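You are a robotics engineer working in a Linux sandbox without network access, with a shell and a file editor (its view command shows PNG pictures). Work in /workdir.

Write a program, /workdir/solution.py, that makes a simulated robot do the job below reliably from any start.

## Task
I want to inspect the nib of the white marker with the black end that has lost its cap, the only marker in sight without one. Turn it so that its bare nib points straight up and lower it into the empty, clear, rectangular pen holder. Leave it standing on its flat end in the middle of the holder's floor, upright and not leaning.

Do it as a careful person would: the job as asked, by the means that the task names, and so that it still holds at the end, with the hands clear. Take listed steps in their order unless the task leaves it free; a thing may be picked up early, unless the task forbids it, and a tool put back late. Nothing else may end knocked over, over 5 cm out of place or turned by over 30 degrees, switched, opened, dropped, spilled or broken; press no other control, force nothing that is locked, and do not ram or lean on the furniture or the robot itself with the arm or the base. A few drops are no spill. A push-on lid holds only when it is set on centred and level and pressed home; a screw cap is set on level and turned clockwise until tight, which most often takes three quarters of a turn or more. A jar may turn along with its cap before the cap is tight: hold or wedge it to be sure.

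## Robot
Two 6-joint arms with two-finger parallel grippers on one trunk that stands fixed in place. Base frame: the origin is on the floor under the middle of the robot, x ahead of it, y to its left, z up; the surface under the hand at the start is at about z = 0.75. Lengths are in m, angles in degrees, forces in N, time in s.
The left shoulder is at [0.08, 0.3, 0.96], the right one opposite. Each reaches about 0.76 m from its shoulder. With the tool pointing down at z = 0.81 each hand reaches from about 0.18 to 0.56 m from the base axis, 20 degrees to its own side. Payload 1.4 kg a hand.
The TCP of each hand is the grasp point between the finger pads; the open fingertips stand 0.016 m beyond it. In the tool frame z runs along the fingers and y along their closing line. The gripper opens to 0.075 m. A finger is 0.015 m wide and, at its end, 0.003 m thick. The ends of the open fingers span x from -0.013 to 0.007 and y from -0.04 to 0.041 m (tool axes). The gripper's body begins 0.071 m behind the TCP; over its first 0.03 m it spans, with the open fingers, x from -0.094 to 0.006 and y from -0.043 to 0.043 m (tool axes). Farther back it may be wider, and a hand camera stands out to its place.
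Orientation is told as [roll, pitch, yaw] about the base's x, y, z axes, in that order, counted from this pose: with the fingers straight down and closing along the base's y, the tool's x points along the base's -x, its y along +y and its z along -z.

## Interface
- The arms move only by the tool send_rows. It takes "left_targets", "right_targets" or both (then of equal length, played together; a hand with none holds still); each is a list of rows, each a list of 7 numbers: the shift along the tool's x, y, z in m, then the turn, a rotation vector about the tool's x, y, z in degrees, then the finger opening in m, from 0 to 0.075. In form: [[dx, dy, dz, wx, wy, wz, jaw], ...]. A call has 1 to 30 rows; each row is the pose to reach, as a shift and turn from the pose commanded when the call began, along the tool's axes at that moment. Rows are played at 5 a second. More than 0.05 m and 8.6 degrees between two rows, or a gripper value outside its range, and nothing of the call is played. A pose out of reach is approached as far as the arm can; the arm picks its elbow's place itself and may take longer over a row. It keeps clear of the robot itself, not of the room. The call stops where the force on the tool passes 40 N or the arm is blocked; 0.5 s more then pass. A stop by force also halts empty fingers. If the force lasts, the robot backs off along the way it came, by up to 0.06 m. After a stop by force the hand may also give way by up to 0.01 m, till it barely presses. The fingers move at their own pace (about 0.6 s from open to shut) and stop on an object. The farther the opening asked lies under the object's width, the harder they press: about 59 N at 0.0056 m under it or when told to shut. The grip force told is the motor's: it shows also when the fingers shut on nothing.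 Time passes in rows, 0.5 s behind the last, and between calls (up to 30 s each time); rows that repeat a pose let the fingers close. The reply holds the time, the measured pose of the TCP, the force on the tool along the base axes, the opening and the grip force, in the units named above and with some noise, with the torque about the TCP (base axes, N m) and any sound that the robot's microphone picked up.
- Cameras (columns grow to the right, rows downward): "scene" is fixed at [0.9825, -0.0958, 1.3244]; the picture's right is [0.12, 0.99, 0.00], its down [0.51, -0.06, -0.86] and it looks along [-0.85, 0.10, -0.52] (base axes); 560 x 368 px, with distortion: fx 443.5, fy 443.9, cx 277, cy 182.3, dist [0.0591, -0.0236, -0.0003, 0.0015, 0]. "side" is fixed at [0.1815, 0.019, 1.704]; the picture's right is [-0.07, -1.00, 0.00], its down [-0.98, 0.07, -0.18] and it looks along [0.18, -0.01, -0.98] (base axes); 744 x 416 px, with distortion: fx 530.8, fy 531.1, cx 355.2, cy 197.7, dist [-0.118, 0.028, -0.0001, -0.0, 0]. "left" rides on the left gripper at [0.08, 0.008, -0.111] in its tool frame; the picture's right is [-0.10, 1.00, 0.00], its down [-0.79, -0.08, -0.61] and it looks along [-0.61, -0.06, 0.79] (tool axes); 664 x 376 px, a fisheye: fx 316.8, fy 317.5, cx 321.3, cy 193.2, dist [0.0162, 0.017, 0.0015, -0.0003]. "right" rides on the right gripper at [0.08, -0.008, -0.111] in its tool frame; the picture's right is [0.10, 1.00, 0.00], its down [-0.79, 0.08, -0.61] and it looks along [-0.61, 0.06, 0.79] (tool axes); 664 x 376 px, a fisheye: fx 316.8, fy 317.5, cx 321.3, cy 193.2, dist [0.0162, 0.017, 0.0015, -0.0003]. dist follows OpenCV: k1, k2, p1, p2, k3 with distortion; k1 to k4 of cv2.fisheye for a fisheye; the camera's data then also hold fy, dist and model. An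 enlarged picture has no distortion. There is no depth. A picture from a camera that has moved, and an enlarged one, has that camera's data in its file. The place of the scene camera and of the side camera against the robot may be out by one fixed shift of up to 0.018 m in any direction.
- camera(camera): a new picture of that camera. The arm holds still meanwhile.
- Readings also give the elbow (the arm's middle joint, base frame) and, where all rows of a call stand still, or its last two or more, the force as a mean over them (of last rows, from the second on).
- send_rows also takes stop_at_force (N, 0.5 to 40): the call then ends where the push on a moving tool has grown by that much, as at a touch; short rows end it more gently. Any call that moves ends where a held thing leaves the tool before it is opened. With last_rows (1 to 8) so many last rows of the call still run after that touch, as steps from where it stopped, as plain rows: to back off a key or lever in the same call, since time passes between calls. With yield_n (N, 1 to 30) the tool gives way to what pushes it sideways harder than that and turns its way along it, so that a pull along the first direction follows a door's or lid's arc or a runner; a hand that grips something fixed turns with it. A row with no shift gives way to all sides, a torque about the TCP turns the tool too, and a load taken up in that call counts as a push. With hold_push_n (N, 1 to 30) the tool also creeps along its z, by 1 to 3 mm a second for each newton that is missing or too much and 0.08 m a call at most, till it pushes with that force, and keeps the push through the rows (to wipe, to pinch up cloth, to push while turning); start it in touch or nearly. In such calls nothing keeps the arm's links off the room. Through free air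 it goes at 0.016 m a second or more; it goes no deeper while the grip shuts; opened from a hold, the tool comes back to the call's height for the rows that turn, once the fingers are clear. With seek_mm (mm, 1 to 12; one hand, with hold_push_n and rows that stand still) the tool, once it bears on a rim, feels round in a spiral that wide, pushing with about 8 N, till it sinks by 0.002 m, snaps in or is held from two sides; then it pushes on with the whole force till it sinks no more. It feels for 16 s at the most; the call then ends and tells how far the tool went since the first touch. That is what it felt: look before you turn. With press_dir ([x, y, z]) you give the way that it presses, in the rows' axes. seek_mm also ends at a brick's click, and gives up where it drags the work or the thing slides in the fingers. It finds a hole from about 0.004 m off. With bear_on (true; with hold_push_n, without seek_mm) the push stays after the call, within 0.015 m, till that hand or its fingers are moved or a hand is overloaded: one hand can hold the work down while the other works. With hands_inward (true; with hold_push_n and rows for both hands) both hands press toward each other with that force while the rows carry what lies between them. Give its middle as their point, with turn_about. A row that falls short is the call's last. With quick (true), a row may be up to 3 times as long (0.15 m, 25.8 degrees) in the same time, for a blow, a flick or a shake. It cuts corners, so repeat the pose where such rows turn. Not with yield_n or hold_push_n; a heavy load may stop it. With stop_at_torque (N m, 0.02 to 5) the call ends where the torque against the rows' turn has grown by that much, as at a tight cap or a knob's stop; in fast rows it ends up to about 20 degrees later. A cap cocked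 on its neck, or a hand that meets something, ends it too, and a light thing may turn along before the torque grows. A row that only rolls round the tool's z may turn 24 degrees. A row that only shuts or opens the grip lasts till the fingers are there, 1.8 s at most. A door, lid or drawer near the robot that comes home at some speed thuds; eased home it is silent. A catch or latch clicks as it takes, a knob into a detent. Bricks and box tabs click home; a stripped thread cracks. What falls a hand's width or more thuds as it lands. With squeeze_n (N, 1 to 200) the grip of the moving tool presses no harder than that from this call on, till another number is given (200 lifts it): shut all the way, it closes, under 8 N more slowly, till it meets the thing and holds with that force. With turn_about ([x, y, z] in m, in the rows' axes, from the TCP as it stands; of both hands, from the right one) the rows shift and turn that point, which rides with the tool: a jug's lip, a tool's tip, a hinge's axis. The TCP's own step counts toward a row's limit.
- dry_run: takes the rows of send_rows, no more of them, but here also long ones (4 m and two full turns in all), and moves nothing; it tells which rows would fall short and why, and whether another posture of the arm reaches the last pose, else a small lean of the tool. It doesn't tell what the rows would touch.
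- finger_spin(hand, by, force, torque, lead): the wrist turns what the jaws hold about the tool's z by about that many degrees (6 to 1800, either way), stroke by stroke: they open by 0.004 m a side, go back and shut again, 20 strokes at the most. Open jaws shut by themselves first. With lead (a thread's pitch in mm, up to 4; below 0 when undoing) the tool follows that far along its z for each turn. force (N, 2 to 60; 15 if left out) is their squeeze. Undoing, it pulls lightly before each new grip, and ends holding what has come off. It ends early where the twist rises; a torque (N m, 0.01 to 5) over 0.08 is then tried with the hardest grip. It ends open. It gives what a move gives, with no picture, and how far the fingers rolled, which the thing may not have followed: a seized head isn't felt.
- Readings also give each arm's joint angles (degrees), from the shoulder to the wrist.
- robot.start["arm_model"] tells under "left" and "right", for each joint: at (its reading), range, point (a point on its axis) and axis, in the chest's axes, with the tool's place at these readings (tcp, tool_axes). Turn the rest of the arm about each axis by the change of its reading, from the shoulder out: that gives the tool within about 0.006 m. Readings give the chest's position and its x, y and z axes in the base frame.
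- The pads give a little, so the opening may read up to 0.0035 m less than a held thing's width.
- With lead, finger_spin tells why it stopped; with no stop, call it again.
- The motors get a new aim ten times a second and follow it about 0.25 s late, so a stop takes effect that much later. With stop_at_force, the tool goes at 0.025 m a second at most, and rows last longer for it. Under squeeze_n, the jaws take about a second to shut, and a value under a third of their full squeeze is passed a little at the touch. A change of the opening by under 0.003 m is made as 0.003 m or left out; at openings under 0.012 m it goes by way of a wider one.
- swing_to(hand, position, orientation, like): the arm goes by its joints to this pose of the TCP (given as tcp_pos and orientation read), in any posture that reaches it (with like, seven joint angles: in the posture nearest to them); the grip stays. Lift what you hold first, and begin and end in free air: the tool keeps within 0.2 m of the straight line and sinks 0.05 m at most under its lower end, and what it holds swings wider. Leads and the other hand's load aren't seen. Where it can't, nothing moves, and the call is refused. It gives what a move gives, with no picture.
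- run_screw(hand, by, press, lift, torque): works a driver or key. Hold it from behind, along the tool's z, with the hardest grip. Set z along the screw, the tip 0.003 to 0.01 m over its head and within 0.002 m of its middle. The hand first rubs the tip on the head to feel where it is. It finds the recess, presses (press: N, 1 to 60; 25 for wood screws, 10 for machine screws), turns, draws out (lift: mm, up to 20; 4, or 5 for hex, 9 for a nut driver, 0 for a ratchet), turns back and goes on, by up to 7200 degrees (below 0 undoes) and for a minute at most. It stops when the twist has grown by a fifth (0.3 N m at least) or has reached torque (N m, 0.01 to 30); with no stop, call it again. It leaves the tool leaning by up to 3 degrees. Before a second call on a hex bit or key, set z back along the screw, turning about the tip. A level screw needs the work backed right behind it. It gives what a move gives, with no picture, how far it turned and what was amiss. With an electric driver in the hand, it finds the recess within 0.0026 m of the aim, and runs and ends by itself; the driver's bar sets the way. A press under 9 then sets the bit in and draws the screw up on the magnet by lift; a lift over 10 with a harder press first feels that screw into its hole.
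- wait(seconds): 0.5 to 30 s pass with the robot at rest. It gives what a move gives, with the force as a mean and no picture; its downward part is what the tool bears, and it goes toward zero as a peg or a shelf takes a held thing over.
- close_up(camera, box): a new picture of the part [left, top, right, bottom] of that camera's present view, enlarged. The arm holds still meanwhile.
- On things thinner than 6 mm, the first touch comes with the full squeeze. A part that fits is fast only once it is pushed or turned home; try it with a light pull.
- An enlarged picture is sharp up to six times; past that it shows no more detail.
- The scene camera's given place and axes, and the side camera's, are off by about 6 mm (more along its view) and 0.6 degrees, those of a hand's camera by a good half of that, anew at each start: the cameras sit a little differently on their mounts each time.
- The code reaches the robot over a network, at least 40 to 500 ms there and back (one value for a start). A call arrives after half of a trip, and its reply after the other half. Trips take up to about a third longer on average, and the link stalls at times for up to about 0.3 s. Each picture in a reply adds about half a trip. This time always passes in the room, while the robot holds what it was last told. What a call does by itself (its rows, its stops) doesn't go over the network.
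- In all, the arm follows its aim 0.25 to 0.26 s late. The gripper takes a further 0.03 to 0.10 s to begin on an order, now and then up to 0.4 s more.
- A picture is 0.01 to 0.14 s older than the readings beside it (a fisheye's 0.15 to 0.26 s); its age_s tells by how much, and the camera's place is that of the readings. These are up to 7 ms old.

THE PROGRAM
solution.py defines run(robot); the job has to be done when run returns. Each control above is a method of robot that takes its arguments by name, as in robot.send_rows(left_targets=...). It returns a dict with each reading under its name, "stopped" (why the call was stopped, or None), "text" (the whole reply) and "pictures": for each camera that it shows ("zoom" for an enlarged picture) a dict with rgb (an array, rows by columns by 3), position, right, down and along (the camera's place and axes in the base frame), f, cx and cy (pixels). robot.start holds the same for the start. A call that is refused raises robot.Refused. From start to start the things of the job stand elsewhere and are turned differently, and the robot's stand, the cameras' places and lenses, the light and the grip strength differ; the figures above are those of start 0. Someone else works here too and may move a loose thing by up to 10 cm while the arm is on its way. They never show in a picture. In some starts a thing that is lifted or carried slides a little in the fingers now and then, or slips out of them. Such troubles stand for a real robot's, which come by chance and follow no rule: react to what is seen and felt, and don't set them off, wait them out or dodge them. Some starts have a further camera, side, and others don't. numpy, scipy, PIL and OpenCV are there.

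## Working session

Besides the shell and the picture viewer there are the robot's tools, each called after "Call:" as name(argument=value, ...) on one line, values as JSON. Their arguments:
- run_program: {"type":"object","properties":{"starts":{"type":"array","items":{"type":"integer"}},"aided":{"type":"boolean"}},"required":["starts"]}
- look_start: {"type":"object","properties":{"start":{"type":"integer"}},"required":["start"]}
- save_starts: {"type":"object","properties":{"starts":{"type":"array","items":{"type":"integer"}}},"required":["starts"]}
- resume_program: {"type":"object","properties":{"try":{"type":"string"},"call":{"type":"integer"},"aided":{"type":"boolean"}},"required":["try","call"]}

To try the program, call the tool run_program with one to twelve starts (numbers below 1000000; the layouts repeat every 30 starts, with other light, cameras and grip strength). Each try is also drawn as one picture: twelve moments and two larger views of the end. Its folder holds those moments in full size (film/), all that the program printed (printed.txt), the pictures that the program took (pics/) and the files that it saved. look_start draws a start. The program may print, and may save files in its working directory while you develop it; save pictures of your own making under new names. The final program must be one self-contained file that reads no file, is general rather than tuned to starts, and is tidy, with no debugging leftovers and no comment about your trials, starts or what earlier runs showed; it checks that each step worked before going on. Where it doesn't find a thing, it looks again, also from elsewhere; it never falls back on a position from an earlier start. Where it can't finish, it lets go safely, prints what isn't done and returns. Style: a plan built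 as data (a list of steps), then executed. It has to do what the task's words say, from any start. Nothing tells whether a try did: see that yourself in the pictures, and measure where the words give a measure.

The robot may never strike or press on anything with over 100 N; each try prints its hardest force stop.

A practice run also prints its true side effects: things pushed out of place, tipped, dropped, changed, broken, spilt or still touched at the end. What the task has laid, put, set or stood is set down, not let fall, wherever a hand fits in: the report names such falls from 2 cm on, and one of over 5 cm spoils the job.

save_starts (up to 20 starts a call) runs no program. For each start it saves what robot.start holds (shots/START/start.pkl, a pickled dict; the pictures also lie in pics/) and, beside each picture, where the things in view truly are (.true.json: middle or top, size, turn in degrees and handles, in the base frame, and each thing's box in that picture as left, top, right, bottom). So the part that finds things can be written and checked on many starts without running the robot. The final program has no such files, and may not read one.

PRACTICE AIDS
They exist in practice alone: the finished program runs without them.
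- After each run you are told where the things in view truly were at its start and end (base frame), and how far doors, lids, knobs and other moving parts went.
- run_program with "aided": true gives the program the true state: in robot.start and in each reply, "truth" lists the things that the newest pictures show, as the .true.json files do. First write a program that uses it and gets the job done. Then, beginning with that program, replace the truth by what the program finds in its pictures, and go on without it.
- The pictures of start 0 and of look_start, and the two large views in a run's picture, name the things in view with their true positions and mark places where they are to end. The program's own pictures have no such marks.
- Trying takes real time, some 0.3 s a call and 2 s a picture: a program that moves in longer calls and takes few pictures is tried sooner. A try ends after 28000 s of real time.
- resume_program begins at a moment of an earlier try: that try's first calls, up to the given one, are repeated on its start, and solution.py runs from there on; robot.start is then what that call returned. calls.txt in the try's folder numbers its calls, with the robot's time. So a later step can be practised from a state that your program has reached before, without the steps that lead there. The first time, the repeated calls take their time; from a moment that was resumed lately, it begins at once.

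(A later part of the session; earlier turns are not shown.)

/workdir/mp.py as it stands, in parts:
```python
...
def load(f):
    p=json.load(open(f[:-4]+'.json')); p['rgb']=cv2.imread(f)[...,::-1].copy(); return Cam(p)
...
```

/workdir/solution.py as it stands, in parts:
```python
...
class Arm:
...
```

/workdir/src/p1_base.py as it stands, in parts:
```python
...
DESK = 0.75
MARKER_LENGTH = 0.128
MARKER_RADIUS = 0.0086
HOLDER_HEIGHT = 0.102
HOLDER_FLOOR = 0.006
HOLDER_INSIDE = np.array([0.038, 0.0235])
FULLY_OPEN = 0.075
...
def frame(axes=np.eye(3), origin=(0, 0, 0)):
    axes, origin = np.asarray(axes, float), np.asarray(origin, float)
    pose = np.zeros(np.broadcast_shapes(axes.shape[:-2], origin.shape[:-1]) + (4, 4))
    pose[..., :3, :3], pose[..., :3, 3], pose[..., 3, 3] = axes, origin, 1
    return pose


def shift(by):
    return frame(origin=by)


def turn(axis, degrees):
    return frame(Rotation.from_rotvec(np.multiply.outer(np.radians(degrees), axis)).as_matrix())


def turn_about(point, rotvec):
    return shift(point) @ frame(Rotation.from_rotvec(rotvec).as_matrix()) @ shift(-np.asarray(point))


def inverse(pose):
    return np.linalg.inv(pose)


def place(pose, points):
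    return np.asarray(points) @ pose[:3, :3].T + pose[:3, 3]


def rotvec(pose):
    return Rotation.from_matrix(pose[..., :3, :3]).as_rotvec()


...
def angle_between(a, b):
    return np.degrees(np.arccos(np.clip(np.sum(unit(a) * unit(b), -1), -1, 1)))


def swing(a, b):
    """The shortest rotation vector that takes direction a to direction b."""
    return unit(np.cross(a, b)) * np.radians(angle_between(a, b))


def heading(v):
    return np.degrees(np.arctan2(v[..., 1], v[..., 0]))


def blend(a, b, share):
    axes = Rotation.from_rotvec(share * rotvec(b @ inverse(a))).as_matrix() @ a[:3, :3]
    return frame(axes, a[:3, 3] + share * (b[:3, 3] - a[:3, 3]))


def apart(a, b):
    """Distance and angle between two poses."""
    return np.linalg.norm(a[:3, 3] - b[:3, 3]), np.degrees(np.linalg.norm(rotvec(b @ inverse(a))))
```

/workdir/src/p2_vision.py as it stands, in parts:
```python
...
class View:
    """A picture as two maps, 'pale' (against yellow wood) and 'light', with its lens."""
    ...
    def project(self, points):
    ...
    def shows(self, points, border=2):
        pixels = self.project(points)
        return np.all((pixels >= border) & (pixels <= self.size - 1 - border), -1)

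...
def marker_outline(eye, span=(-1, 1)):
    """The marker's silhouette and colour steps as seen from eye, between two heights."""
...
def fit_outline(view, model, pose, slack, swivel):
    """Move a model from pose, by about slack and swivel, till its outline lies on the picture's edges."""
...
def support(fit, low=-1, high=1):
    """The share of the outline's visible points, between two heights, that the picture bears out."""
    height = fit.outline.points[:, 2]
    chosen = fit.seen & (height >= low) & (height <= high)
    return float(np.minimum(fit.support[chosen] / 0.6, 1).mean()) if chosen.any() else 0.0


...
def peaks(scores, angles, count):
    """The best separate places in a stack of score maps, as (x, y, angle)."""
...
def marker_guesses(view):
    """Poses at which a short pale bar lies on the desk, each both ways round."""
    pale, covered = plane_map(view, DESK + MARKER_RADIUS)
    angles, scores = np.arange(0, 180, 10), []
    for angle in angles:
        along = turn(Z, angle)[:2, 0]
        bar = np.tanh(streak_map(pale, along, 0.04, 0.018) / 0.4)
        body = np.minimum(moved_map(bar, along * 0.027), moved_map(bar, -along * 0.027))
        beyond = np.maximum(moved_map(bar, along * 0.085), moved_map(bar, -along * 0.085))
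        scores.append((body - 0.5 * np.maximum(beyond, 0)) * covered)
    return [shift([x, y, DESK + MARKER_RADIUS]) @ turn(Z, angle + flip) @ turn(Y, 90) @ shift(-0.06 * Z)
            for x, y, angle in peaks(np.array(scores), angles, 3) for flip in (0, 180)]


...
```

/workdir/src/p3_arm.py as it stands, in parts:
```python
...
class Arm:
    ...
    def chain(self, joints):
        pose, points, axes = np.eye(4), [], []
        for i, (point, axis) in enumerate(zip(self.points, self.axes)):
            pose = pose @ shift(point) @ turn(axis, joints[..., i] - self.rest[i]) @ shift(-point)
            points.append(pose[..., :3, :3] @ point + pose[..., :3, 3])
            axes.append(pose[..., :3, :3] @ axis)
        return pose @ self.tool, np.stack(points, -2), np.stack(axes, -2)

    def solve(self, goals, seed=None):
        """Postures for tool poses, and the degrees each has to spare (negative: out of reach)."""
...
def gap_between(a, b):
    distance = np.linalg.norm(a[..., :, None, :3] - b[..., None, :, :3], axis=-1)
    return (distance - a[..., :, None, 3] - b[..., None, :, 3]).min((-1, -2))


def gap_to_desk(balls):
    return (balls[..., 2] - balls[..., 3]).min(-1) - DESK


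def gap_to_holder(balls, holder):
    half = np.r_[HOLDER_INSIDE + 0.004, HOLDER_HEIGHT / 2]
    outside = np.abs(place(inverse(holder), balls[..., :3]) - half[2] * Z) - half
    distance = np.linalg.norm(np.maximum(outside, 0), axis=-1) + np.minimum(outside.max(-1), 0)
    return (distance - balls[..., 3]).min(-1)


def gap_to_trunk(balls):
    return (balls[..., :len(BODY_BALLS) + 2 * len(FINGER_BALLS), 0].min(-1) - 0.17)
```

```bash
cd /workdir && cat solution.py | head -150; cat hm.py; cat mont.py
```

```text
import numpy as np, cv2, pickle, time
from scipy.spatial.transform import Rotation as Rot
R0=np.diag([-1.,1,-1])
def ori2R(o): return Rot.from_euler('xyz',o,degrees=True).as_matrix()@R0
def R2ori(R): return Rot.from_matrix(R@R0).as_euler('xyz',degrees=True)
def unit(v): v=np.asarray(v,float); return v/np.linalg.norm(v)
def rot(axis,deg): return Rot.from_rotvec(unit(axis)*np.radians(deg)).as_matrix()
class Cam:
    def __init__(s,p):
        s.p=np.array(p['position'],float)
        R=np.array([p['right'],p['down'],p['along']],float).T
        u,_,vt=np.linalg.svd(R); s.R=u@vt
        s.fx=p['f']; s.fy=p.get('fy',p['f']); s.cx=p['cx']; s.cy=p['cy']
        s.model=p.get('model'); s.dist=np.array(p.get('dist',[0]*5),float); s.rgb=p.get('rgb')
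    def proj(s,P):
        X=(np.asarray(P,float)-s.p)@s.R
        if s.model=='fisheye':
            r=np.hypot(X[...,0],X[...,1])+1e-12; t=np.arctan2(r,X[...,2]); k=s.dist; t2=t*t
            d=t*(1+t2*(k[0]+t2*(k[1]+t2*(k[2]+t2*k[3]))))/r
            x,y=X[...,0]*d,X[...,1]*d
        else:
            x,y=X[...,0]/X[...,2],X[...,1]/X[...,2]
            if s.model:
                k1,k2,p1,p2,k3=s.dist; r2=x*x+y*y; g=1+r2*(k1+r2*(k2+r2*k3))
                x,y=x*g+2*p1*x*y+p2*(r2+2*x*x),y*g+p1*(r2+2*y*y)+2*p2*x*y
        return np.stack([s.fx*x+s.cx,s.fy*y+s.cy],-1)
class Arm:
    def __init__(s,start,hand):
        m=start['arm_model'][hand]; s.idx=[i for i,a in enumerate(m['axis']) if np.linalg.norm(a)>0.5]
        A=np.array(start['chest axes']).T; c=np.array(start['chest position'])
        s.at=np.array(m['at'])[s.idx]; s.rng=np.array(m['range'])[s.idx]
        s.pt=np.array(m['point'])[s.idx]@A.T+c; ax=np.array(m['axis'])[s.idx]@A.T; s.ax=ax/np.linalg.norm(ax,axis=1)[:,None]
        s.tcp=A@np.array(m['tcp'])+c; u,_,vt=np.linalg.svd(A@np.array(m['tool_axes']).T); s.Rt=u@vt
    def fk(s,q):
        R=np.eye(3); t=np.zeros(3); pts=[]; axs=[]
        Q=Rot.from_rotvec(s.ax*np.radians(np.asarray(q)-s.at)[:,None]).as_matrix()
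        for i in range(6):
            pts.append(R@s.pt[i]+t); axs.append(R@s.ax[i])
            t=t+R@(s.pt[i]-Q[i]@s.pt[i]); R=R@Q[i]
        return R@s.tcp+t,R@s.Rt,np.array(pts),np.array(axs)
    def ik(s,p,R,q0=None,it=40):
        q=np.array(s.at if q0 is None else q0,float)
        for _ in range(it):
            pp,RR,pts,axs=s.fk(q)
            e=np.r_[p-pp,0.2*Rot.from_matrix(R@RR.T).as_rotvec()]
            if np.linalg.norm(e)<1e-4: break
            J=np.vstack([np.cross(axs,pp-pts).T,0.2*axs.T])
            dq=np.degrees(J.T@np.linalg.solve(J@J.T+1e-4*np.eye(6),e))
            dq*=min(1,25/max(abs(dq).max(),1e-9))
            q=np.clip(q+dq,s.rng[:,0],s.rng[:,1])
        return q,np.linalg.norm(e)
    def margin(s,q): return min((q-s.rng[:,0]).min(),(s.rng[:,1]-q).min())
def pose(r,h): return np.array(r[h+'_tcp_pos'],float),ori2R(r[h+'_orientation'])
LOG=[]
def run(robot):
    st=robot.start
    cmd={h:pose(st,h) for h in('left','right')}
    arm={h:Arm(st,h) for h in cmd}; Q={h:arm[h].at for h in cmd}
    T={t['name']:t for t in st['truth']}
    M=np.array(T['black dry-wipe marker']['centre']); H=np.array(T['pen holder']['centre'])
    def keep(tag,x): LOG.append((tag,x,{h:Q[h].copy() for h in Q})); return x
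    def movej(h,q,jaw=0.075,step=4,tag='move'):
        n=int(abs(np.array(q)-Q[h]).max()/step)+2
        path=[arm[h].fk(Q[h]+(np.array(q)-Q[h])*k/n)[:2] for k in range(1,n+1)]; path.append(path[-1])
        for i in range(0,len(path),30):
            p0,Rc=cmd[h]
            x=robot.send_rows(**{h+'_targets':[[*(Rc.T@(p-p0)),*Rot.from_matrix(Rc.T@R).as_rotvec(degrees=True),jaw] for p,R in path[i:i+30]]})
            cmd[h]=path[i:i+30][-1]
        Q[h]=np.array(q,float); return keep(tag,x)
    def move(h,p,R,**k):
        q,e=arm[h].ik(np.array(p),R,Q[h])
        if e>1e-3 or arm[h].margin(q)<5: print('unreach',p,e,q); return None
        return movej(h,q,**k)
    def zoom(c,P,half):
        pic=keep(c,robot.camera(camera=c))['pictures'][c]
        u=Cam(pic).proj(P); x=keep('zoom',robot.close_up(camera=c,box=[max(0,int(u[0]-half)),max(0,int(u[1]-half)),min(pic['rgb'].shape[1],int(u[0]+half)),min(pic['rgb'].shape[0],int(u[1]+half))]))
    def aim(h,az,tilt,dist,el,tg=H):
        R=rot([0,0,1],az)@rot([0,1,0],-tilt)@R0
        d=rot([0,0,1],az)@np.array([np.cos(np.radians(el)),0,-np.sin(np.radians(el))])
        return move(h,tg-dist*d-R@np.array([0.08,0,-0.111]),R)
    rad=lambda h,P: np.degrees(np.arctan2(P[1]-(0.3 if h=='left' else -0.3),P[0]-0.06))
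    movej('right',[0,15,90,50,90,0]); 
    for daz,tilt,dist,el in ((0,25,0.25,42),(-40,25,0.25,42),(40,25,0.25,42),(0,10,0.27,62)):
        if aim('right',rad('right',H)+daz,tilt,dist,el): zoom('right',H,105)
    az=rad('right',H); R=rot([0,0,1],az)@rot([0,1,0],-30)@R0; P=H+[0,0,0.13]
    move('right',P,R)
    rng=np.random.default_rng(0)
    for k in range(24):
        s=[0.3,0.6,1.5][k%3]
        movej('right',Q['right']+rng.normal(size=6)*s*np.array([.5,1,1,1,1,1]),tag='small')
    movej('right',[0,15,90,50,90,0]); 
    movej('left',[0,15,90,50,90,0]); 
    for daz,tilt,dist,el in ((0,25,0.25,42),(-35,30,0.27,40)):
        if aim('left',rad('left',H)+daz,tilt,dist,el): zoom('left',H,105)
    for az in (13,-77):
        if aim('left',az,0,0.19,70,M): zoom('left',M,125)
    pickle.dump(LOG,open('log.pkl','wb'))
# bundle adjustment of the holder's wire model
from lib0 import *
from mont import mont
from scipy.ndimage import gaussian_filter1d, uniform_filter1d
import glob,json
np.set_printoptions(precision=2,suppress=True,linewidth=200)
def loop(x0,x1,y0,y1,r,z):
    P=[];T=[]
    for a,b,n in (((x0+.003,y0),(x1-r,y0),14),((x1,y0+r),(x1,y1-r),8),((x1-r,y1),(x0+r,y1),14),((x0,y1-r),(x0,y0+.003),8)):
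        a=np.array(a);b=np.array(b)
        for t in (np.arange(n)+.5)/n: P.append([*(a+(b-a)*t),z]);T.append([*unit(b-a),0])
    for cx,cy,a0 in ((x1-r,y0+r,-90),(x1-r,y1-r,0),(x0+r,y1-r,90)):
        for a in np.radians(a0+np.array([25,65])): P.append([cx+r*np.cos(a),cy+r*np.sin(a),z]);T.append([-np.sin(a),np.cos(a),0])
    return P,T
def model(m):
    m=m/1000; P=[];T=[];K=[]
    for k in range(3):
        p,t=loop(*m[6*k:6*k+6]);P+=p;T+=t;K+=[k]*len(p)
    for k in range(4):
        a=np.r_[m[18+4*k:20+4*k],0.01];b=np.r_[m[20+4*k:22+4*k],0.09]
        for t in np.linspace(0,1,14): P.append(a+(b-a)*t);T.append(unit(b-a));K.append(3+k)
    return np.array(P),np.array(T),np.array(K)
m0=np.array([-40.5,40.5,-26,26,8,100.5, -40.5,40.5,-26,26,8,92, -40.5,40.5,-26,26,8,1.5]+[v for sx,sy in((-1,-1),(1,-1),(1,1),(-1,1)) for v in (38*sx,23.5*sy)*2],float)
def feat(rgb):
    f=rgb.astype(np.float32); return (f[...,2]-0.6*f[...,0])/np.median(f.max(2))
def profiles(cam,F,P,T,reach,step):
    N=np.cross(T,P-cam.p);N/=np.linalg.norm(N,axis=1)[:,None]
    t=np.arange(-reach,reach+step/2,step)
    acc=0
    for s in(-.0012,0,.0012):
        u=cam.proj((P+s*T)[:,None]+N[:,None]*t[None,:,None]).astype(np.float32)
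        acc=acc+cv2.remap(F,u[...,0],u[...,1],cv2.INTER_LINEAR,borderMode=cv2.BORDER_REPLICATE)/3
    return acc,t,N
def ridge(pr,step):
    a=gaussian_filter1d(pr,.0005/step,axis=1); k=int(round(.0018/step))
    l=np.roll(a,k,1);r=np.roll(a,-k,1)
    R=a-0.35*np.minimum(l,r)-0.65*np.maximum(l,r); R[:,:k]=0;R[:,-k:]=0
    return np.tanh(np.maximum(R,0)/0.15)
def em(V,t,J,d,sig,prior,d0=0):
    for s in sig:
        w=V*np.exp(-.5*((t[None]-(J@d)[:,None])/s)**2); W=w.sum(1)*(t[1]-t[0])/s+1e-9
        mu=(w*t).sum(1)/(w.sum(1)+1e-9); W=W/(W+0.15)/s**2*0.2
        d=np.linalg.solve(J.T@(J*W[:,None])+np.diag(prior**-2.),J.T@(W*mu)-d0*prior**-2.)
    return d,mu,W
def score(V,t,J,D):
    k=np.clip(np.round((D@J.T-t[0])/(t[1]-t[0])).astype(int),0,len(t)-1)
    return V[np.arange(len(V))[None],k].mean(1)
c0=np.array([0,0,.05])
def fit(cam,F,R,p,m,coarse=True):
    rng=np.random.default_rng(0); P0,T0,K=model(m); prior=np.r_[[.008]*3,[.06]*3]
    for it in range(4):
        P=P0@R.T+p;T=T0@R.T;c=R@c0+p
        big=it==0 and coarse; step=.0005 if big else .0002
        pr,t,N=profiles(cam,F,P,T,.03 if big else .006,step);V=ridge(pr,step)
        J=np.c_[N,np.cross(P-c,N)]
        if big:
            D=rng.normal(size=(10000,6))*prior; s=score(gaussian_filter1d(V,.0015/step,axis=1),t,J,D)
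            C=np.array([em(V,t,J,d,[.002,.0015,.001,.001,.0007,.0007],prior)[0] for d in D[np.argsort(-s)[:20]]]); d=C[np.argmax(score(V,t,J,C))]
        else: d,mu,W=em(V**2,t,J,np.zeros(6),[.001,.0007,.0005,.0005,.0005,.0005],prior)
        Q=Rot.from_rotvec(d[3:]).as_matrix(); p=Q@(p-c)+c+d[:3];R=Q@R
    return R,p,score(V,t,J,d[None])[0],(J,mu-J@d,W,N,K)
if __name__=='__main__':
    views=[]
    for s in (3,5,7):
        L=pickle.load(open(f'runs/008_start{s}/log.pkl','rb'))
        for tag,x,Q in L:
            if tag!='zoom':continue
            h=[t for t in x['truth'] if t['name']=='pen holder']
            if not h: continue
            cam=Cam(x['pictures']['zoom']);u=cam.proj(np.array(h[0]['centre']))
            if abs(u-332).max()>120: continue
            views.append([cam,feat(cam.rgb),rot([0,0,1],h[0]['yaw']),np.array(h[0]['centre'])*[1,1,0]+[0,0,.75],s])
    m=m0.copy(); st=[(v[2],v[3]) for v in views]
    for it in range(12):
        A=np.eye(len(m))*0.02;b=(m0-m)*0.02
        for k in (0,1,2,3,5,17): A[k,k]+=0.5; b[k]+=0.5*(m0[k]-m[k])
        P0=model(m)[0]; dP=np.array([model(m+np.eye(len(m))[k]*1e-2)[0]-P0 for k in range(len(m))])/1e-2
        sc=[]
        for i,v in enumerate(views):
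            R,p,s,(J,r,W,N,K)=fit(v[0],v[1],*(st[i] if it%4 else v[2:4]),m,it%4==0); st[i]=(R,p); sc.append(s)
            G=np.einsum('kij,ij->ik',dP,N@R); W=W*0.3
            Hh=np.linalg.inv(J.T@(J*W[:,None])+np.diag(np.r_[[.006]*3,[.06]*3]**-2.)); GJ=G.T@(J*W[:,None])
            dd=np.r_[p+R@c0-v[3]-c0,Rot.from_matrix(R@v[2].T).as_rotvec()]
            A+=G.T@(G*W[:,None])-GJ@Hh@GJ.T; b+=G.T@(W*r)-GJ@Hh@(J.T@(W*r)-dd*np.r_[[.006]*3,[.06]*3]**-2.)
        m=m+1.5*np.linalg.solve(A,b); print(it,np.mean(sc).round(3),np.min(sc).round(2))
    print(m[:18].reshape(3,6));print(m[18:].reshape(4,4)); np.save('hm.npy',m)
    out=[]
    for v,(R,p),s in zip(views,st,sc):
        print(v[4],round(s,2),(p+R@c0-v[3]-c0)*1000,Rot.from_matrix(R@v[2].T).as_rotvec(degrees=True))
        im=v[0].rgb[...,::-1].copy()
        for u in v[0].proj(model(m)[0]@R.T+p): cv2.circle(im,(int(u[0]*16),int(u[1]*16)),24,(0,0,255),-1,cv2.LINE_AA,4)
        out.append(im[40:640,100:600])
    mont([out[i] for i in (0,2,5,9,12,13)],3,'view/a.png')
import cv2, numpy as np, sys
def mont(imgs, cols, out, scale=1.0, labels=None):
    H=max(i.shape[0] for i in imgs); W=max(i.shape[1] for i in imgs)
    rows=(len(imgs)+cols-1)//cols
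    M=np.zeros((rows*H,cols*W,3),np.uint8)
    for k,i in enumerate(imgs):
        i=i.copy()
        if i.ndim==2: i=cv2.cvtColor(i,cv2.COLOR_GRAY2BGR)
        if labels: cv2.putText(i,str(labels[k]),(5,20),0,0.6,(0,0,255),2)
        M[k//cols*H:k//cols*H+i.shape[0],k%cols*W:k%cols*W+i.shape[1]]=i
    if scale!=1: M=cv2.resize(M,None,fx=scale,fy=scale,interpolation=cv2.INTER_AREA if scale<1 else cv2.INTER_CUBIC)
    cv2.imwrite(out,M)
if __name__=='__main__':
    out=sys.argv[1]; cols=int(sys.argv[2]); sc=float(sys.argv[3])
    mont([cv2.imread(f) for f in sys.argv[4:]],cols,out,sc,[f.replace('shots/','').replace('pics/','')[-28:] for f in sys.argv[4:]])
```

```bash
cd /workdir && cat ws.py; cat gt.py | head -80; ls runs; python3 - <<'E'
import pickle,json
s=pickle.load(open('shots/0/start.pkl','rb'))
print(json.dumps(s['arm_model']['left']))
print(s['text'][:1500])
E
```

```text
exec(''.join(open(f'src/{p}.py').read() for p in('p1_base','p2_vision','p3_arm')))
import pickle,time
np.set_printoptions(precision=2,suppress=True,linewidth=200)
st=pickle.load(open('shots/0/start.pkl','rb')); L,R=Arm(st,'left'),Arm(st,'right')
def upper(al): return shift([-.004,0,.1])@turn(Y,-al)@DOWN
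def lower(s,lean,flip): return shift([-(.0058-.0065*abs(np.sin(np.radians(lean)))),0,s])@turn(Y,-90-lean)@turn(Z,flip)@shift(-.016*Z)
for al in (20,25,30,35):
    print('alpha',al)
    for r in (.25,.3,.35,.4,.45,.5,.55,.6,.65):
        az=np.arange(-90,91,5)
        ok=np.ones(len(az),bool)
        for z in (.756,.885): ok&=R.solve(shift([.06+r,-.3,z])@turn(Z,az)@upper(al))[1]>0
        print('  ',r,''.join('#' if o else '.' for o in ok))
rng=np.random.default_rng(0);n=6000
for lean,flip in((0,0),(15,0),(30,0),(0,180),(-15,180)):
    tilt=rng.uniform(0,60,n);td=rng.uniform(-180,180,n);a=rng.uniform(-180,180,n);b=rng.uniform(-40,110,n)
    pos=np.c_[np.full(n,.47),np.full(n,.05),np.full(n,.88)]
    M=shift(pos)@turn(Z,td)@turn(Y,tilt)@turn(Z,-td)@shift(-.06*Z)
    t=time.time()
    qa,sa=L.solve(M@turn(Z,a)@lower(.04,lean,flip));qb,sb=R.solve(M@turn(Z,b)@upper(27))
    ba,bb=L.balls(qa,.04),R.balls(qb,.04); g=gap_between(ba,bb)
    ok=(sa>0)&(sb>0)&(gap_to_desk(ba)>.025)&(gap_to_desk(bb)>.025)
    print(lean,flip,'reach',ok.sum(),'clear',(ok&(g>.012)).sum(),time.time()-t)
    ok&=g>.012
    for i in np.argsort(np.where(ok,tilt,999))[[0,1,2,5,10,20,40,80]]:
        if ok[i]: print('    tilt',tilt[i].round(),'dir',td[i].round(),'a',a[i].round(),'b',b[i].round(),'gap',g[i].round(3),qa[i].round(),qb[i].round())
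exec(open('src/p1_base.py').read()+open('src/p2_vision.py').read())
import pickle,json,glob,time,sys
np.set_printoptions(precision=0,suppress=True,linewidth=200)
for s in map(int,sys.argv[1:]):
    st=pickle.load(open(f'shots/{s}/start.pkl','rb')); th={}
    for f in glob.glob(f'shots/{s}/pics/*.true.json'):
        for t in json.load(open(f))['things']: th[t['name']]=t
    M=np.array(th['black dry-wipe marker']['centre']);H=np.array(th['pen holder']['centre'])
    line=f'{s:2d} '
    for c in st['pictures']:
        v=View(st['pictures'][c]); hand=c in('left','right'); t0=time.time()
        G=marker_guesses(v); F=[fit_outline(v,marker_outline,g,0.008,5) for g in G]
        ok=[np.linalg.norm(place(f.pose,.06*Z)-M)<.04 and angle_between(f.pose[:3,2],turn(Z,-167)[:3,0])<25 for f in F]
        line+=f"| {c[:2]} M{ok.index(True)//2 if any(ok) else '-'} {max([support(f) for f,o in zip(F,ok) if o],default=0):.2f}/{max([support(f) for f,o in zip(F,ok) if not o],default=0):.2f}"
        G=holder_guesses(v); F=[fit_outline(v,holder_outline,g,0.008,4) for g in G]
        ok=[np.linalg.norm(place(f.pose,.05*Z)-H)<.045 and abs((heading(f.pose[:3,0])-th['pen holder']['yaw']+90)%180-90)<12 for f in F]
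        line+=f" H{ok.index(True) if any(ok) else '-'} {max([support(f) for f,o in zip(F,ok) if o],default=0):.2f}/{max([support(f) for f,o in zip(F,ok) if not o],default=0):.2f} "
    print(line,round(time.time()-t0,1),flush=True)
003_start0
004_start0
005_start0
006_start0
007_start0
008_start3
008_start5
008_start7
{"at": [-0.25, 26.63, 0.0, 93.41, 59.61, 90.3, -0.28], "range": [[-148.0, 173.0], [-88.0, 118.0], [0.0, 0.0], [2.0, 175.0], [-88.0, 88.0], [2.0, 178.0], [-118.0, 118.0]], "point": [[0.06, 0.3, -0.0409], [0.08, 0.3001, 0.0], [0.08, 0.3001, 0.0], [0.1983, 0.3006, 0.236], [0.4404, 0.3016, 0.1653], [0.4804, 0.3018, 0.0915], [0.4411, 0.3018, 0.056]], "axis": [[0.0, 0.0, -1.0], [-0.0043, 1.0, 0.0], [0.0, 0.0, 0.0], [-0.0043, 1.0, 0.0], [-0.0043, 1.0, 0.0], [1.0, 0.0043, 0.0062], [-0.0062, -0.0053, 1.0]], "slides": [false, false, false, false, false, false, false], "tcp": [0.3979, 0.3025, -0.0753], "tool_axes": [[-1.0, 0.0005, -0.0062], [0.0005, 1.0, 0.0053], [0.0062, 0.0053, -1.0]]}
clock: 0.0
left_tcp_pos: [0.398, 0.3026, 0.8847]
left_orientation: [0.3, -0.4, 0.0]
left_ft_force: [0.7, 0.5, 0.2]
left_ft_torque: [0.01, 0.02, 0.0]
left_grip_width: 0.075
left_finger_force: 0.1
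left_joint angles: [-0.2, 26.6, 0.0, 93.4, 59.6, 90.3, -0.3]
left_elbow: [0.1981, 0.3011, 1.1962]
right_tcp_pos: [0.3976, -0.3022, 0.8844]
right_orientation: [-0.3, -0.1, 0.2]
right_ft_force: [0.6, -0.1, 0.7]
right_ft_torque: [-0.05, -0.03, 0.01]
right_grip_width: 0.075
right_finger_force: 0.1
right_joint angles: [-0.2, 26.8, 0.0, 93.3, 59.8, 90.3, -0.3]
right_elbow: [0.1991, -0.3001, 1.1961]
chest position: [-0.0001, -0.0001, 0.9601]
chest axes: [[1.0, 0.0, 0.0], [0.0, 1.0, 0.0], [0.0, 0.0, 1.0]]
```

View /workdir/start0/pics/000_scene.png

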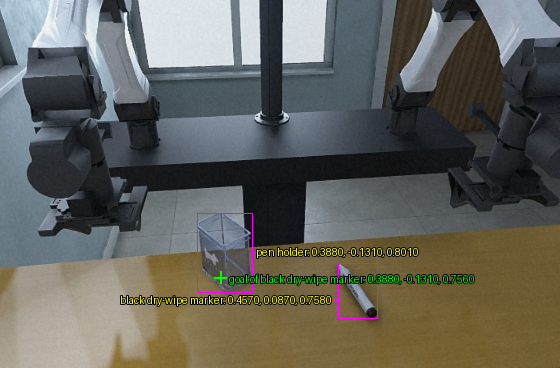

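```bash
cd /workdir
python3 - <<'E'
import re
s=open('src/p1_base.py').read()
s=s.replace('''def turn_about(point, rotvec):
    return shift(point) @ frame(Rotation.from_rotvec(rotvec).as_matrix()) @ shift(-np.asarray(point))
''','''def turn_about(point, rotvec):
    return shift(point) @ frame(Rotation.from_rotvec(rotvec).as_matrix()) @ shift(-np.asarray(point))


def vector(x, y, z):
    return np.stack(np.broadcast_arrays(x, y, z), -1)
''')
s+='''def along_axis(reference, foot, axis):
    """The marker pose with this foot and axis whose spin, which does not show, is nearest to reference."""
    return shift(foot) @ turn_about(np.zeros(3), swing(reference[:3, 2], axis)) @ frame(reference[:3, :3])


def lying(middle, yaw):
    """The marker lying on the desk, its x pointing up."""
    return shift([*middle[:2], DESK + MARKER_RADIUS]) @ turn(Z, yaw + 180) @ turn(Y, -90) @ shift(-MARKER_MIDDLE)


def levelled(holder):
    return shift([*place(holder, HOLDER_MIDDLE)[:2], DESK]) @ turn(Z, heading(holder[:3, 0]))


'''
s=s.replace('''MARKER_RADIUS = 0.0086
''','''MARKER_RADIUS = 0.0086
MARKER_MIDDLE = 0.06 * Z
''').replace('''HOLDER_FLOOR = 0.006
''','''HOLDER_MIDDLE = HOLDER_HEIGHT / 2 * Z
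HOLDER_FLOOR = 0.006
''')
open('src/p1_base.py','w').write(s)
s=open('src/p2_vision.py').read()
s=s.replace('''    return [shift([x, y, DESK + MARKER_RADIUS]) @ turn(Z, angle + flip) @ turn(Y, 90) @ shift(-0.06 * Z)
            for x, y, angle in peaks(np.array(scores), angles, 3) for flip in (0, 180)]''','''    return [lying((x, y), angle + flip) for x, y, angle in peaks(np.array(scores), angles, 3) for flip in (0, 180)]''')
open('src/p2_vision.py','w').write(s)
E
tail -c 300 src/p2_vision.py | cat -A | tail -4
cat > t0.py <<'E'
exec(''.join(open(f'src/{p}.py').read() for p in('p1_base','p2_vision','p3_arm')))
import pickle,time
np.set_printoptions(precision=3,suppress=True,linewidth=200)
st=pickle.load(open('shots/0/start.pkl','rb')); L,R=Arm(st,'left'),Arm(st,'right')
for q in ([0,15,90,50,90,0],[0,0,60,50,90,0],[15,5,70,55,90,0]):
    T=R.chain(np.array(q,float))[0]; print(q,T[:3,3],T[:3,2])
def upper(al): return shift([-.004,0,.1])@turn(Y,-al)@DOWN
for al in (30,35,40,45,50):
    print('alpha',al)
    for r in (.25,.3,.35,.4,.45,.5,.55,.6,.65):
        az=np.arange(-90,91,5)
        ok=np.ones(len(az),bool)
        for z in (.756,.88): ok&=R.solve(shift([.06+r,-.3,z])@turn(Z,az)@upper(al))[1]>0
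        print('  ',r,''.join('#' if o else '.' for o in ok))
E
python3 t0.py
```

```text
                    scores[i] += weight * 0.6 * moved_map(lines[i], axes @ [x, side * 0.0263])$
    return [shift([x, y, DESK]) @ turn(Z, angle) for x, y, angle in peaks(scores, angles, 4)]$
$
$
[0, 15, 90, 50, 90, 0] [ 0.462 -0.3    0.973] [ 0.423  0.    -0.906]
[0, 0, 60, 50, 90, 0] [ 0.473 -0.3    1.275] [ 0.94  -0.    -0.342]
[15, 5, 70, 55, 90, 0] [ 0.466 -0.191  1.156] [ 0.74   0.198 -0.643]
alpha 30
   0.25 .###################################.
   0.3 .###################################.
   0.35 .###################################.
   0.4 ...###############################...
   0.45 ....#############################....
   0.5 .......#######################.......
   0.55 ..............#########..............
   0.6 .....................................
   0.65 .....................................
alpha 35
   0.25 ..#################################..
   0.3 .###################################.
   0.35 ..#################################..
   0.4 ...###############################...
   0.45 ....#############################....
   0.5 ......#########################......
   0.55 ..........#################..........
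   0.6 .....................................
   0.65 .....................................
alpha 40
   0.25 ..#################################..
   0.3 ..#################################..
   0.35 ..#################################..
   0.4 ...###############################...
   0.45 ....#############################....
   0.5 .....###########################.....
   0.55 ........#####################........
   0.6 ...............#######...............
   0.65 .....................................
alpha 45
   0.25 ...###############################...
   0.3 ..#################################..
   0.35 ..#################################..
   0.4 ...###############################...
   0.45 ....#############################....
   0.5 .....###########################.....
   0.55 .......#######################.......
   0.6 ...........###############...........
   0.65 .....................................
alpha 50
   0.25 ...############.......############...
   0.3 ...###############################...
   0.35 ...###############################...
   0.4 ...###############################...
   0.45 ...###############################...
   0.5 ....#############################....
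   0.55 ......#########################......
   0.6 ..........#################..........
   0.65 ................#####................
```

```bash
cd /workdir && cat > src/p4_robot.py <<'E'
# ------------------------------------------------------- cameras and hands

Thing = namedtuple("Thing", "name outline guesses reverse enough")
MARKER = Thing("marker", marker_outline, marker_guesses, turn_about(MARKER_MIDDLE, np.pi * X), 0.7)
HOLDER = Thing("pen holder", holder_outline, holder_guesses, turn(Z, 180), 0.5)
MARKER_BASE = MARKER._replace(outline=lambda eye: marker_outline(eye, (-1, 0.075)))


class Setback(Exception):
    """A step did not work out."""


def convincing(thing, fit):
    return fit.seen.mean() > 0.4 and support(fit) >= thing.enough


def bare_nib(fit):
    """Whether the picture shows a neck and nib at one end and a black foot at the other."""
    return min(support(fit, low=0.106), support(fit, high=0.01)) >= 0.55


class Camera:
    def __init__(self, robot, name, hand=None):
        self.robot, self.name, self.hand = robot, name, hand
        self.first = View(robot.start["pictures"][name])
        self.mount = np.zeros(3)
        if hand:
            self.first_pose = hand.pose
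            fit = fit_outline(self.first, finger_outline, hand.pose, 0.004, 0.4)
            if support(fit) > 0.7:
                self.mount = (place(hand.pose @ inverse(fit.pose), fit.middle) - fit.middle) @ self.first.axes
            self.in_tool = inverse(hand.pose) @ frame(self.first.axes, self.first.eye)

    def picture(self):
        return View(self.robot.camera(camera=self.name)["pictures"][self.name], self.mount)

    def close_up(self, points, margin):
        """An enlarged view of these points and a margin round them, or None where they are out of sight."""
        if self.hand:
            points = place(self.first_pose @ inverse(self.hand.pose), points)
        shown = points[self.first.shows(points)]
        if len(shown) < 0.3 * len(points):
            return None
        pixels = self.first.project(shown)
        low, high, size = pixels.min(0), pixels.max(0), self.first.size
        border = margin * self.first.focal[0] / np.linalg.norm(shown.mean(0) - self.first.eye)
        side = np.minimum((high - low).max() + 2 * border, size)
        corner = np.clip((low + high - side) / 2, 0, size - side)
        box = [int(v) for v in (*corner, *(corner + side))]
        return View(self.robot.close_up(camera=self.name, box=box)["pictures"]["zoom"], self.mount)

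    def track(self, thing, guess, slack=0.008):
        """The thing's pose if it shows near guess, else None."""
        view = self.close_up(place(guess, thing.outline(X).points), 0.008 + 1.5 * slack)
        fit = view and fit_outline(view, thing.outline, guess, slack, 4)
        return fit.pose if fit and convincing(thing, fit) else None

    def search(self, thing):
        """The thing's pose if it shows anywhere on the desk, else None."""
        view = self.picture()
        fits = [fit_outline(view, thing.outline, guess, 0.008, 5) for guess in thing.guesses(view)]
        tried = []
        for rough in sorted(fits, key=support, reverse=True):
            if support(rough) < 0.6 * thing.enough or any(np.linalg.norm(rough.middle - t) < 0.025 for t in tried):
                continue
            tried.append(rough.middle)
            view = self.close_up(place(rough.pose, rough.outline.points), 0.025)
            if view:
                fit = max((fit_outline(view, thing.outline, pose, 0.008, 4)
                           for pose in (rough.pose, rough.pose @ thing.reverse)), key=support)
                if convincing(thing, fit) and (thing is HOLDER or bare_nib(fit)):
                    return fit.pose
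        return None


class Hand:
    """One arm's motion. pose is where it reads, aim where it was last sent, held the marker in its tool frame."""

    def __init__(self, robot, side):
        self.robot, self.side, self.arm = robot, side, Arm(robot.start, side)
        self.read(robot.start)
        self.aim, self.jaw, self.held = self.pose, FULLY_OPEN, None
        self.camera = Camera(robot, side, self)

    def read(self, reply):
        axes = Rotation.from_euler("xyz", reply[self.side + "_orientation"], degrees=True).as_matrix()
        self.pose = frame(axes, reply[self.side + "_tcp_pos"]) @ DOWN
        self.joints = np.array(reply[self.side + "_joint angles"])[self.arm.moving]
        self.width = reply[self.side + "_grip_width"]

    def balls(self):
        return self.arm.balls(self.joints, self.width, self.held)

    def gripping(self):
        return abs(self.width - 2 * MARKER_RADIUS) < 0.005

    def play(self, poses, **options):
        for first in range(0, len(poses), 30):
            part = np.array(poses[first:first + 30])
            rows = [[*step[:3, 3], *np.degrees(rotvec(step)), self.jaw] for step in inverse(self.aim) @ part]
            reply = self.robot.send_rows(**{self.side + "_targets": rows}, **options)
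            self.read(reply)
            distance, angle = apart(self.pose, part[-1])
            if reply["stopped"] or distance > 0.035 or angle > 10:
                self.aim = self.pose
                raise Setback(f"the {self.side} arm stopped short ({reply['stopped'] or 'out of reach'})")
            self.aim = part[-1]
        if self.held is not None and not self.gripping():
            self.held = None
            raise Setback("the marker slipped out of the fingers")

    def glide(self, goal, stride=0.015):
        """Go straight toward goal, leading it by as much as the soft joints now trail."""
        lead = inverse(self.pose) @ self.aim
        distance, angle = apart(lead, np.eye(4))
        end = goal @ blend(np.eye(4), lead, 1 / max(1, distance / 0.016, angle / 4))
        distance, angle = apart(self.aim, end)
        count = int(max(distance / stride, angle / (300 * stride))) + 1
        self.play([blend(self.aim, end, (i + 1) / count) for i in range(count)] + [end])

    def settle(self, goal, tolerance=0.0015, stride=0.015):
        for _ in range(6):
            self.glide(goal, stride)
            distance, angle = apart(self.pose, goal)
            if distance < tolerance and angle < 500 * tolerance:
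                break

    def sweep(self, postures):
        """Follow a fine series of postures, in rows as long as is gentle."""
        tools = self.arm.chain(postures)[0]
        rows = [self.aim]
        for tool, following in zip(tools, tools[1:]):
            distance, angle = apart(rows[-1], following)
            if distance > 0.028 or angle > 6.5:
                rows.append(tool)
        self.play(rows[1:] + [tools[-1]] * 2)

    def open_to(self, opening):
        self.jaw, self.held = opening, None
        self.play([self.aim] * 2)

    def shut(self):
        self.jaw = 0.0
        self.play([self.aim] * 6, squeeze_n=SQUEEZE)
        if not self.gripping():
            raise Setback(f"the {self.side} fingers did not close on the barrel")


E
cat > src/p5_plan.py <<'E'
# ---------------------------------------------------------------- planning

SQUEEZE = 30
APPROACH_OPENING = 0.05
RELEASE_OPENING = 0.03
PICK_OUTLOOK = shift([0.04, 0, -0.08])
STAND_OFF = shift(-0.08 * Z)
HOVER = HOLDER_HEIGHT + 0.025
PARKED = np.array([0.0, 5.0, 85.0, 60.0, 90.0, 0.0])


def lower_grip(height, lean, roll, flip):
    """The tool in the lying marker's frame, from above, its fingertips just clear of the desk."""
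    depth = 0.0058 - 0.0065 * np.abs(np.sin(np.radians(lean))) - 0.012 * np.abs(np.sin(np.radians(roll)))
    return turn(Z, roll) @ shift(vector(-depth, 0, height)) @ turn(Y, -90 - lean) @ turn(Z, flip) @ shift(-0.016 * Z)


def upper_grip(slant):
    """The tool in the marker's frame, on the barrel's upper end, slanting so that its camera sees the barrel."""
    return shift([-0.004, 0, 0.1]) @ turn(Y, -slant) @ DOWN


def optimise(rate, *ranges):
    """Random search. rate gives margins (1: ample, below 0: impossible) and a cost; None if nothing is possible."""
    rng = np.random.default_rng(0)
    low, high = np.array(ranges, float).T
    samples = rng.uniform(low, high, (40 * len(ranges) ** 2, len(ranges)))
    for spread in (0.15, 0.07, 0.03, 0.0):
        margins, cost = rate(*samples.T)
        margin = np.minimum(np.min(margins, 0), 1)
        order = np.argsort(-np.where(margin > 0, 10 + margin - cost, margin))
        best, possible = samples[order[0]], margin[order[0]] > 0
        samples = np.repeat(samples[order[:8]], 6 * len(ranges), 0)
        samples[1:] = np.clip(samples[1:] + rng.normal(size=samples[1:].shape) * (high - low) * spread, low, high)
    return best if possible else None


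def plan_pick(hand, marker, holder, flip, leans):
    """A grip on the lying marker, in its frame."""
    def rate(height, lean, roll):
        tool = marker @ lower_grip(height, lean, roll, flip)
        margins = []
        for pose in (tool, tool @ PICK_OUTLOOK):
            joints, spare = hand.arm.solve(pose)
            balls = hand.arm.balls(joints, APPROACH_OPENING)
            margins += [spare / 5, (gap_to_holder(balls, holder) - 0.008) / 0.02,
                        (gap_to_desk(balls[:, 2 * len(FINGER_BALLS):]) - 0.015) / 0.01]
        return margins, np.abs(lean) / 40 + np.abs(roll) / 30 + np.abs(height - 0.042) / 0.03

    best = optimise(rate, (0.028, 0.046), leans, (-20, 20))
    return None if best is None else lower_grip(*best, flip)


def plan_stand(hand, holder, slants, other_side):
    """The slant of the upper grip and the way the hand faces while it lowers the marker."""
    def rate(slant, facing):
        margins = []
        for height in (HOLDER_FLOOR, HOVER):
            tool = shift(place(holder, height * Z)) @ turn(Z, facing) @ upper_grip(slant)
            margins.append(hand.arm.solve(tool)[1] / 8)
        skew = np.abs(np.sin(np.radians(2 * (facing - heading(holder[:3, 0])))))
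        return margins, np.abs(slant - 36) / 60 + 0.1 * skew + np.abs(facing - 25 * other_side) / 150

    return optimise(rate, slants, (-75, 75))


def plan_hand_over(giver, taker, held, slant, holder):
    """The giver's tool pose, and the marker's pose spun to suit the taker."""
    def poses(x, y, z, roll, pitch, giver_spin, taker_spin):
        marker = shift(vector(x, y, z)) @ turn(X, roll) @ turn(Y, pitch) @ shift(-MARKER_MIDDLE)
        return marker @ turn(Z, giver_spin) @ inverse(held), marker @ turn(Z, taker_spin)

    def rate(x, y, z, roll, pitch, *spins):
        tool, marker = poses(x, y, z, roll, pitch, *spins)
        margins, bulk = [], []
        for hand, pose in ((giver, tool), (taker, marker @ upper_grip(slant))):
            joints, spare = hand.arm.solve(pose)
            bulk.append(hand.arm.balls(joints, 0.04))
            margins += [spare / 8, hand.arm.solve(pose @ STAND_OFF, joints)[1] / 4,
                        (gap_to_desk(bulk[-1]) - 0.035) / 0.02, (gap_to_holder(bulk[-1], holder) - 0.035) / 0.02]
        margins.append((gap_between(*bulk) - 0.012) / 0.02)
        return margins, (z - 0.85) / 0.3 + np.hypot(roll, pitch) / 200 + np.abs(x - 0.48) / 0.4

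    best = optimise(rate, (0.4, 0.53), (-0.16, 0.16), (0.85, 0.97), (-50, 50), (-50, 50), (-180, 180), (-110, 110))
    return None if best is None else poses(*best)


def plan_view(hand, target, facing, holder, others):
    """A posture from which the hand's camera looks down on target, facing about this way."""
    def pose(veer, dip, distance, nod, roll):
        level = frame(np.array([-Y, -Z, X]).T)
        sight = shift(target) @ turn(Z, facing + veer) @ turn(Y, dip) @ shift(vector(-distance, 0, 0)) @ level
        return sight @ turn(Z, roll) @ turn(X, nod) @ inverse(hand.camera.in_tool)

    def rate(veer, dip, distance, nod, roll):
        joints, spare = hand.arm.solve(pose(veer, dip, distance, nod, roll))
        balls = hand.arm.balls(joints, FULLY_OPEN, hand.held)
        gaps = np.minimum(np.minimum(gap_to_desk(balls), gap_to_holder(balls, holder)), gap_between(balls, others))
        cost = (veer / 50) ** 2 + (dip / 80) ** 2 + distance / 0.4 + (roll / 100) ** 2
        return [spare / 4, (gaps - 0.04) / 0.015], cost

    best = optimise(rate, (-60, 60), (22, 65), (0.2, 0.42), (6, 18), (-30, 30))
    return None if best is None else hand.arm.solve(pose(*best))[0]


def plan_route(hand, goal, holder, others):
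    """A fine series of postures to goal that keeps clear of desk, holder, trunk and other arm."""
    start = hand.arm.solve(hand.aim, hand.joints)[0]
    rng = np.random.default_rng(0)

    def curves(bends, count):
        t = np.linspace(0, 1, count)[:, None]
        bulge = 3 * t * (1 - t) * ((1 - t) * bends[:, None, 0] + t * bends[:, None, 1])
        return np.clip(start + t * (goal - start) + bulge, hand.arm.low + 6, hand.arm.high - 6)

    bends, count = np.zeros((1, 2, 6)), 25
    for spread in (0, 20, 20, 10, 5):
        bends = np.concatenate([bends, bends[:1] + rng.normal(size=(80 * (spread > 0), 2, 6)) * spread])
        paths = curves(bends, count)
        balls = hand.arm.balls(paths, max(hand.jaw, hand.width), hand.held)
        gaps = np.stack([gap_to_desk(balls), gap_to_holder(balls, holder), gap_to_holder(balls, shift(0.03 * Z) @ holder),
                         gap_to_trunk(balls), gap_between(balls, others)], -1)
        ramp = np.linspace(0, 0.08, count)[:, None]
        wanted = np.minimum(0.045, np.minimum(gaps[:, :1] + ramp, gaps[:, -1:] + ramp[::-1]))
        lack = np.maximum(wanted - gaps, 0).max((1, 2))
        best = np.argmin(lack + 2e-5 * np.abs(np.diff(paths, axis=1)).sum((1, 2)))
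        bends = bends[best:best + 1]
        if lack[best] < 0.004:
            break
    if lack[best] > 0.02:
        raise Setback(f"no clear way for the {hand.side} arm")
    return curves(bends, 300)[0]


E
cat > t1.py <<'E'
exec(''.join(open(f'src/{p}.py').read() for p in('p1_base','p2_vision','p3_arm','p4_robot','p5_plan')))
import pickle,time,glob,json,sys
np.set_printoptions(precision=2,suppress=True,linewidth=200)
class R: pass
for s in map(int,sys.argv[1:]):
    r=R(); r.start=pickle.load(open(f'shots/{s}/start.pkl','rb')); th={}
    for f in glob.glob(f'shots/{s}/pics/*.true.json'):
        for t in json.load(open(f))['things']: th[t['name']]=t
    M=lying(th['black dry-wipe marker']['centre'],-167);H=shift([*th['pen holder']['centre'][:2],DESK])@turn(Z,th['pen holder']['yaw'])
    A,B=Hand(r,'left'),Hand(r,'right'); t0=time.time()
    print(s,'M',M[:2,3],'H',H[:2,3],th['pen holder']['yaw'],'mount',A.camera.mount*1000,B.camera.mount*1000)
    slant,facing=plan_stand(B,H,(30,52),1)
    g=plan_pick(A,M,H,0,(-5,20)); 
    if g is None: print('no pick'); continue
    t1=time.time()
    ho=plan_hand_over(A,B,inverse(g),slant,H); t2=time.time()
    print('   slant,facing',round(slant),round(facing),'pick z',(M@g)[:3,2],'s',g[2,3].round(3),A.arm.solve(M@g)[0].round())
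    if ho is None: print('no handover'); continue
    qa,sa=A.arm.solve(ho[0]);qb,sb=B.arm.solve(ho[1]@upper_grip(slant))
    print('   over',place(ho[1],MARKER_MIDDLE),ho[1][:3,2],qa.round(),qb.round(),'gap',gap_between(A.arm.balls(qa,.04),B.arm.balls(qb,.04)).round(3))
    qs=B.arm.solve(np.array([shift(place(H,h*Z))@turn(Z,facing)@upper_grip(slant) for h in(.006,HOVER)]))[0]
    q=plan_view(A,place(H,.075*Z),facing-90,H,B.arm.balls(qs,.03).reshape(-1,4))
    if q is None: print('no view'); continue
    c=A.arm.chain(q)[0]@A.camera.in_tool; d=place(H,.075*Z)-c[:3,3]
    print('   view',q.round(),'dist',np.linalg.norm(d).round(2),'veer',(heading(d)-facing+90).round(),'dip',(angle_between(d,Z)-90).round(),'px',(d@c[:3,:3]/np.linalg.norm(d)),'times',round(t1-t0,1),round(t2-t1,1),round(time.time()-t2,1))
E
python3 t1.py 0 1 2 3 4 5 18
```

```text
0 M [0.52 0.1 ] H [ 0.39 -0.13] -145.0 mount [-0.75 -1.28 -3.73] [-0.78 -2.06  2.19]
   slant,facing 36 25 pick z [ 0.01  0.   -1.  ] s 0.042 [24. 63. 57. 59. 90. 37.]
   over [0.48 0.08 0.85] [-0.05 -0.67  0.74] [ 6. 49. 86. 43. 43. 92.] [38. 38. 85. 25. 96. 89.] gap 0.037
   view [ 19.  18. 103.  38.  14. 101.] dist 0.42 veer -18.0 dip 55.0 px [-0.    0.13  0.99] times 0.3 1.2 0.3
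1 M [0.47 0.15] H [ 0.51 -0.05] -47.0 mount [ 1.58 -2.42 -3.29] [ 0.16  0.94 -2.03]
   slant,facing 36 25 pick z [-0. -0. -1.] s 0.042 [20. 48. 86. 46. 90. 33.]
   over [0.48 0.08 0.88] [-0.06 -0.47  0.88] [ 4. 51. 88. 38. 28. 91.] [ 41.  34.  83.  23. 104.  61.] gap 0.038
   view [  8.  31.  89.  41.  14. 101.] dist 0.4 veer -10.0 dip 55.0 px [-0.    0.11  0.99] times 0.3 1.2 0.3
2 M [0.52 0.05] H [ 0.44 -0.24] -28.0 mount [-0.37  2.03 -2.64] [ 2.87 -1.25 -4.36]
   slant,facing 36 25 pick z [ 0.  0. -1.] s 0.042 [29. 72. 40. 68. 90. 42.]
   over [0.48 0.08 0.85] [-0.05 -0.67  0.74] [ 6. 50. 86. 42. 43. 92.] [38. 38. 85. 25. 96. 89.] gap 0.037
no view
3 M [0.47 0.1 ] H [ 0.47 -0.2 ] -3.0 mount [-2.52 -2.28  7.64] [ 1.24 -1.84  0.46]
   slant,facing 36 24 pick z [-0. -0. -1.] s 0.042 [26. 52. 78. 50. 90. 39.]
   over [ 0.48 -0.07  0.89] [-0.41 -0.36  0.84] [ 23.  59.  73.  21.  30. 100.] [ 34.   9. 124.  -2. 118.  62.] gap 0.038
   view [ 23.  61.  34.  69.  12. 100.] dist 0.41 veer -29.0 dip 56.0 px [-0.    0.13  0.99] times 0.3 1.2 0.4
4 M [0.52 0.05] H [ 0.39 -0.09] -96.0 mount [-0.38  3.39  5.43] [ 2.15  2.15 -4.85]
   slant,facing 36 25 pick z [ 0. -0. -1.] s 0.042 [29. 71. 40. 68. 90. 42.]
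   over [0.48 0.07 0.85] [-0.15 -0.68  0.72] [ 7. 50. 83. 44. 44. 88.] [ 39.  34.  93.  20. 100.  95.] gap 0.038
   view [16. 31. 92. 54. 14. 94.] dist 0.37 veer -34.0 dip 57.0 px [-0.    0.1   0.99] times 0.3 1.2 0.3
5 M [0.52 0.05] H [ 0.49 -0.14] -25.0 mount [ 1.15  0.37 -1.96] [ 2.19  2.37 -1.55]
   slant,facing 36 25 pick z [ 0. -0. -1.] s 0.042 [29. 71. 40. 68. 90. 42.]
   over [0.48 0.07 0.85] [-0.15 -0.68  0.72] [ 7. 50. 83. 44. 44. 88.] [ 39.  34.  93.  20. 100.  95.] gap 0.038
no view
18 M [0.52 0.1 ] H [ 0.57 -0.02] 81.0 mount [-0.93  1.2  -1.3 ] [ 0.97 -0.74  1.82]
   slant,facing 36 25 pick z [-0. -0. -1.] s 0.042 [23. 64. 56. 61. 90. 36.]
   over [0.47 0.14 0.89] [ 0.06 -0.46  0.88] [-3. 47. 94. 44. 28. 88.] [42. 39. 77. 17. 89. 38.] gap 0.039
   view [  4.  52.  58.  55.  15. 106.] dist 0.37 veer -17.0 dip 58.0 px [-0.    0.11  0.99] times 0.6 1.7 0.3
```

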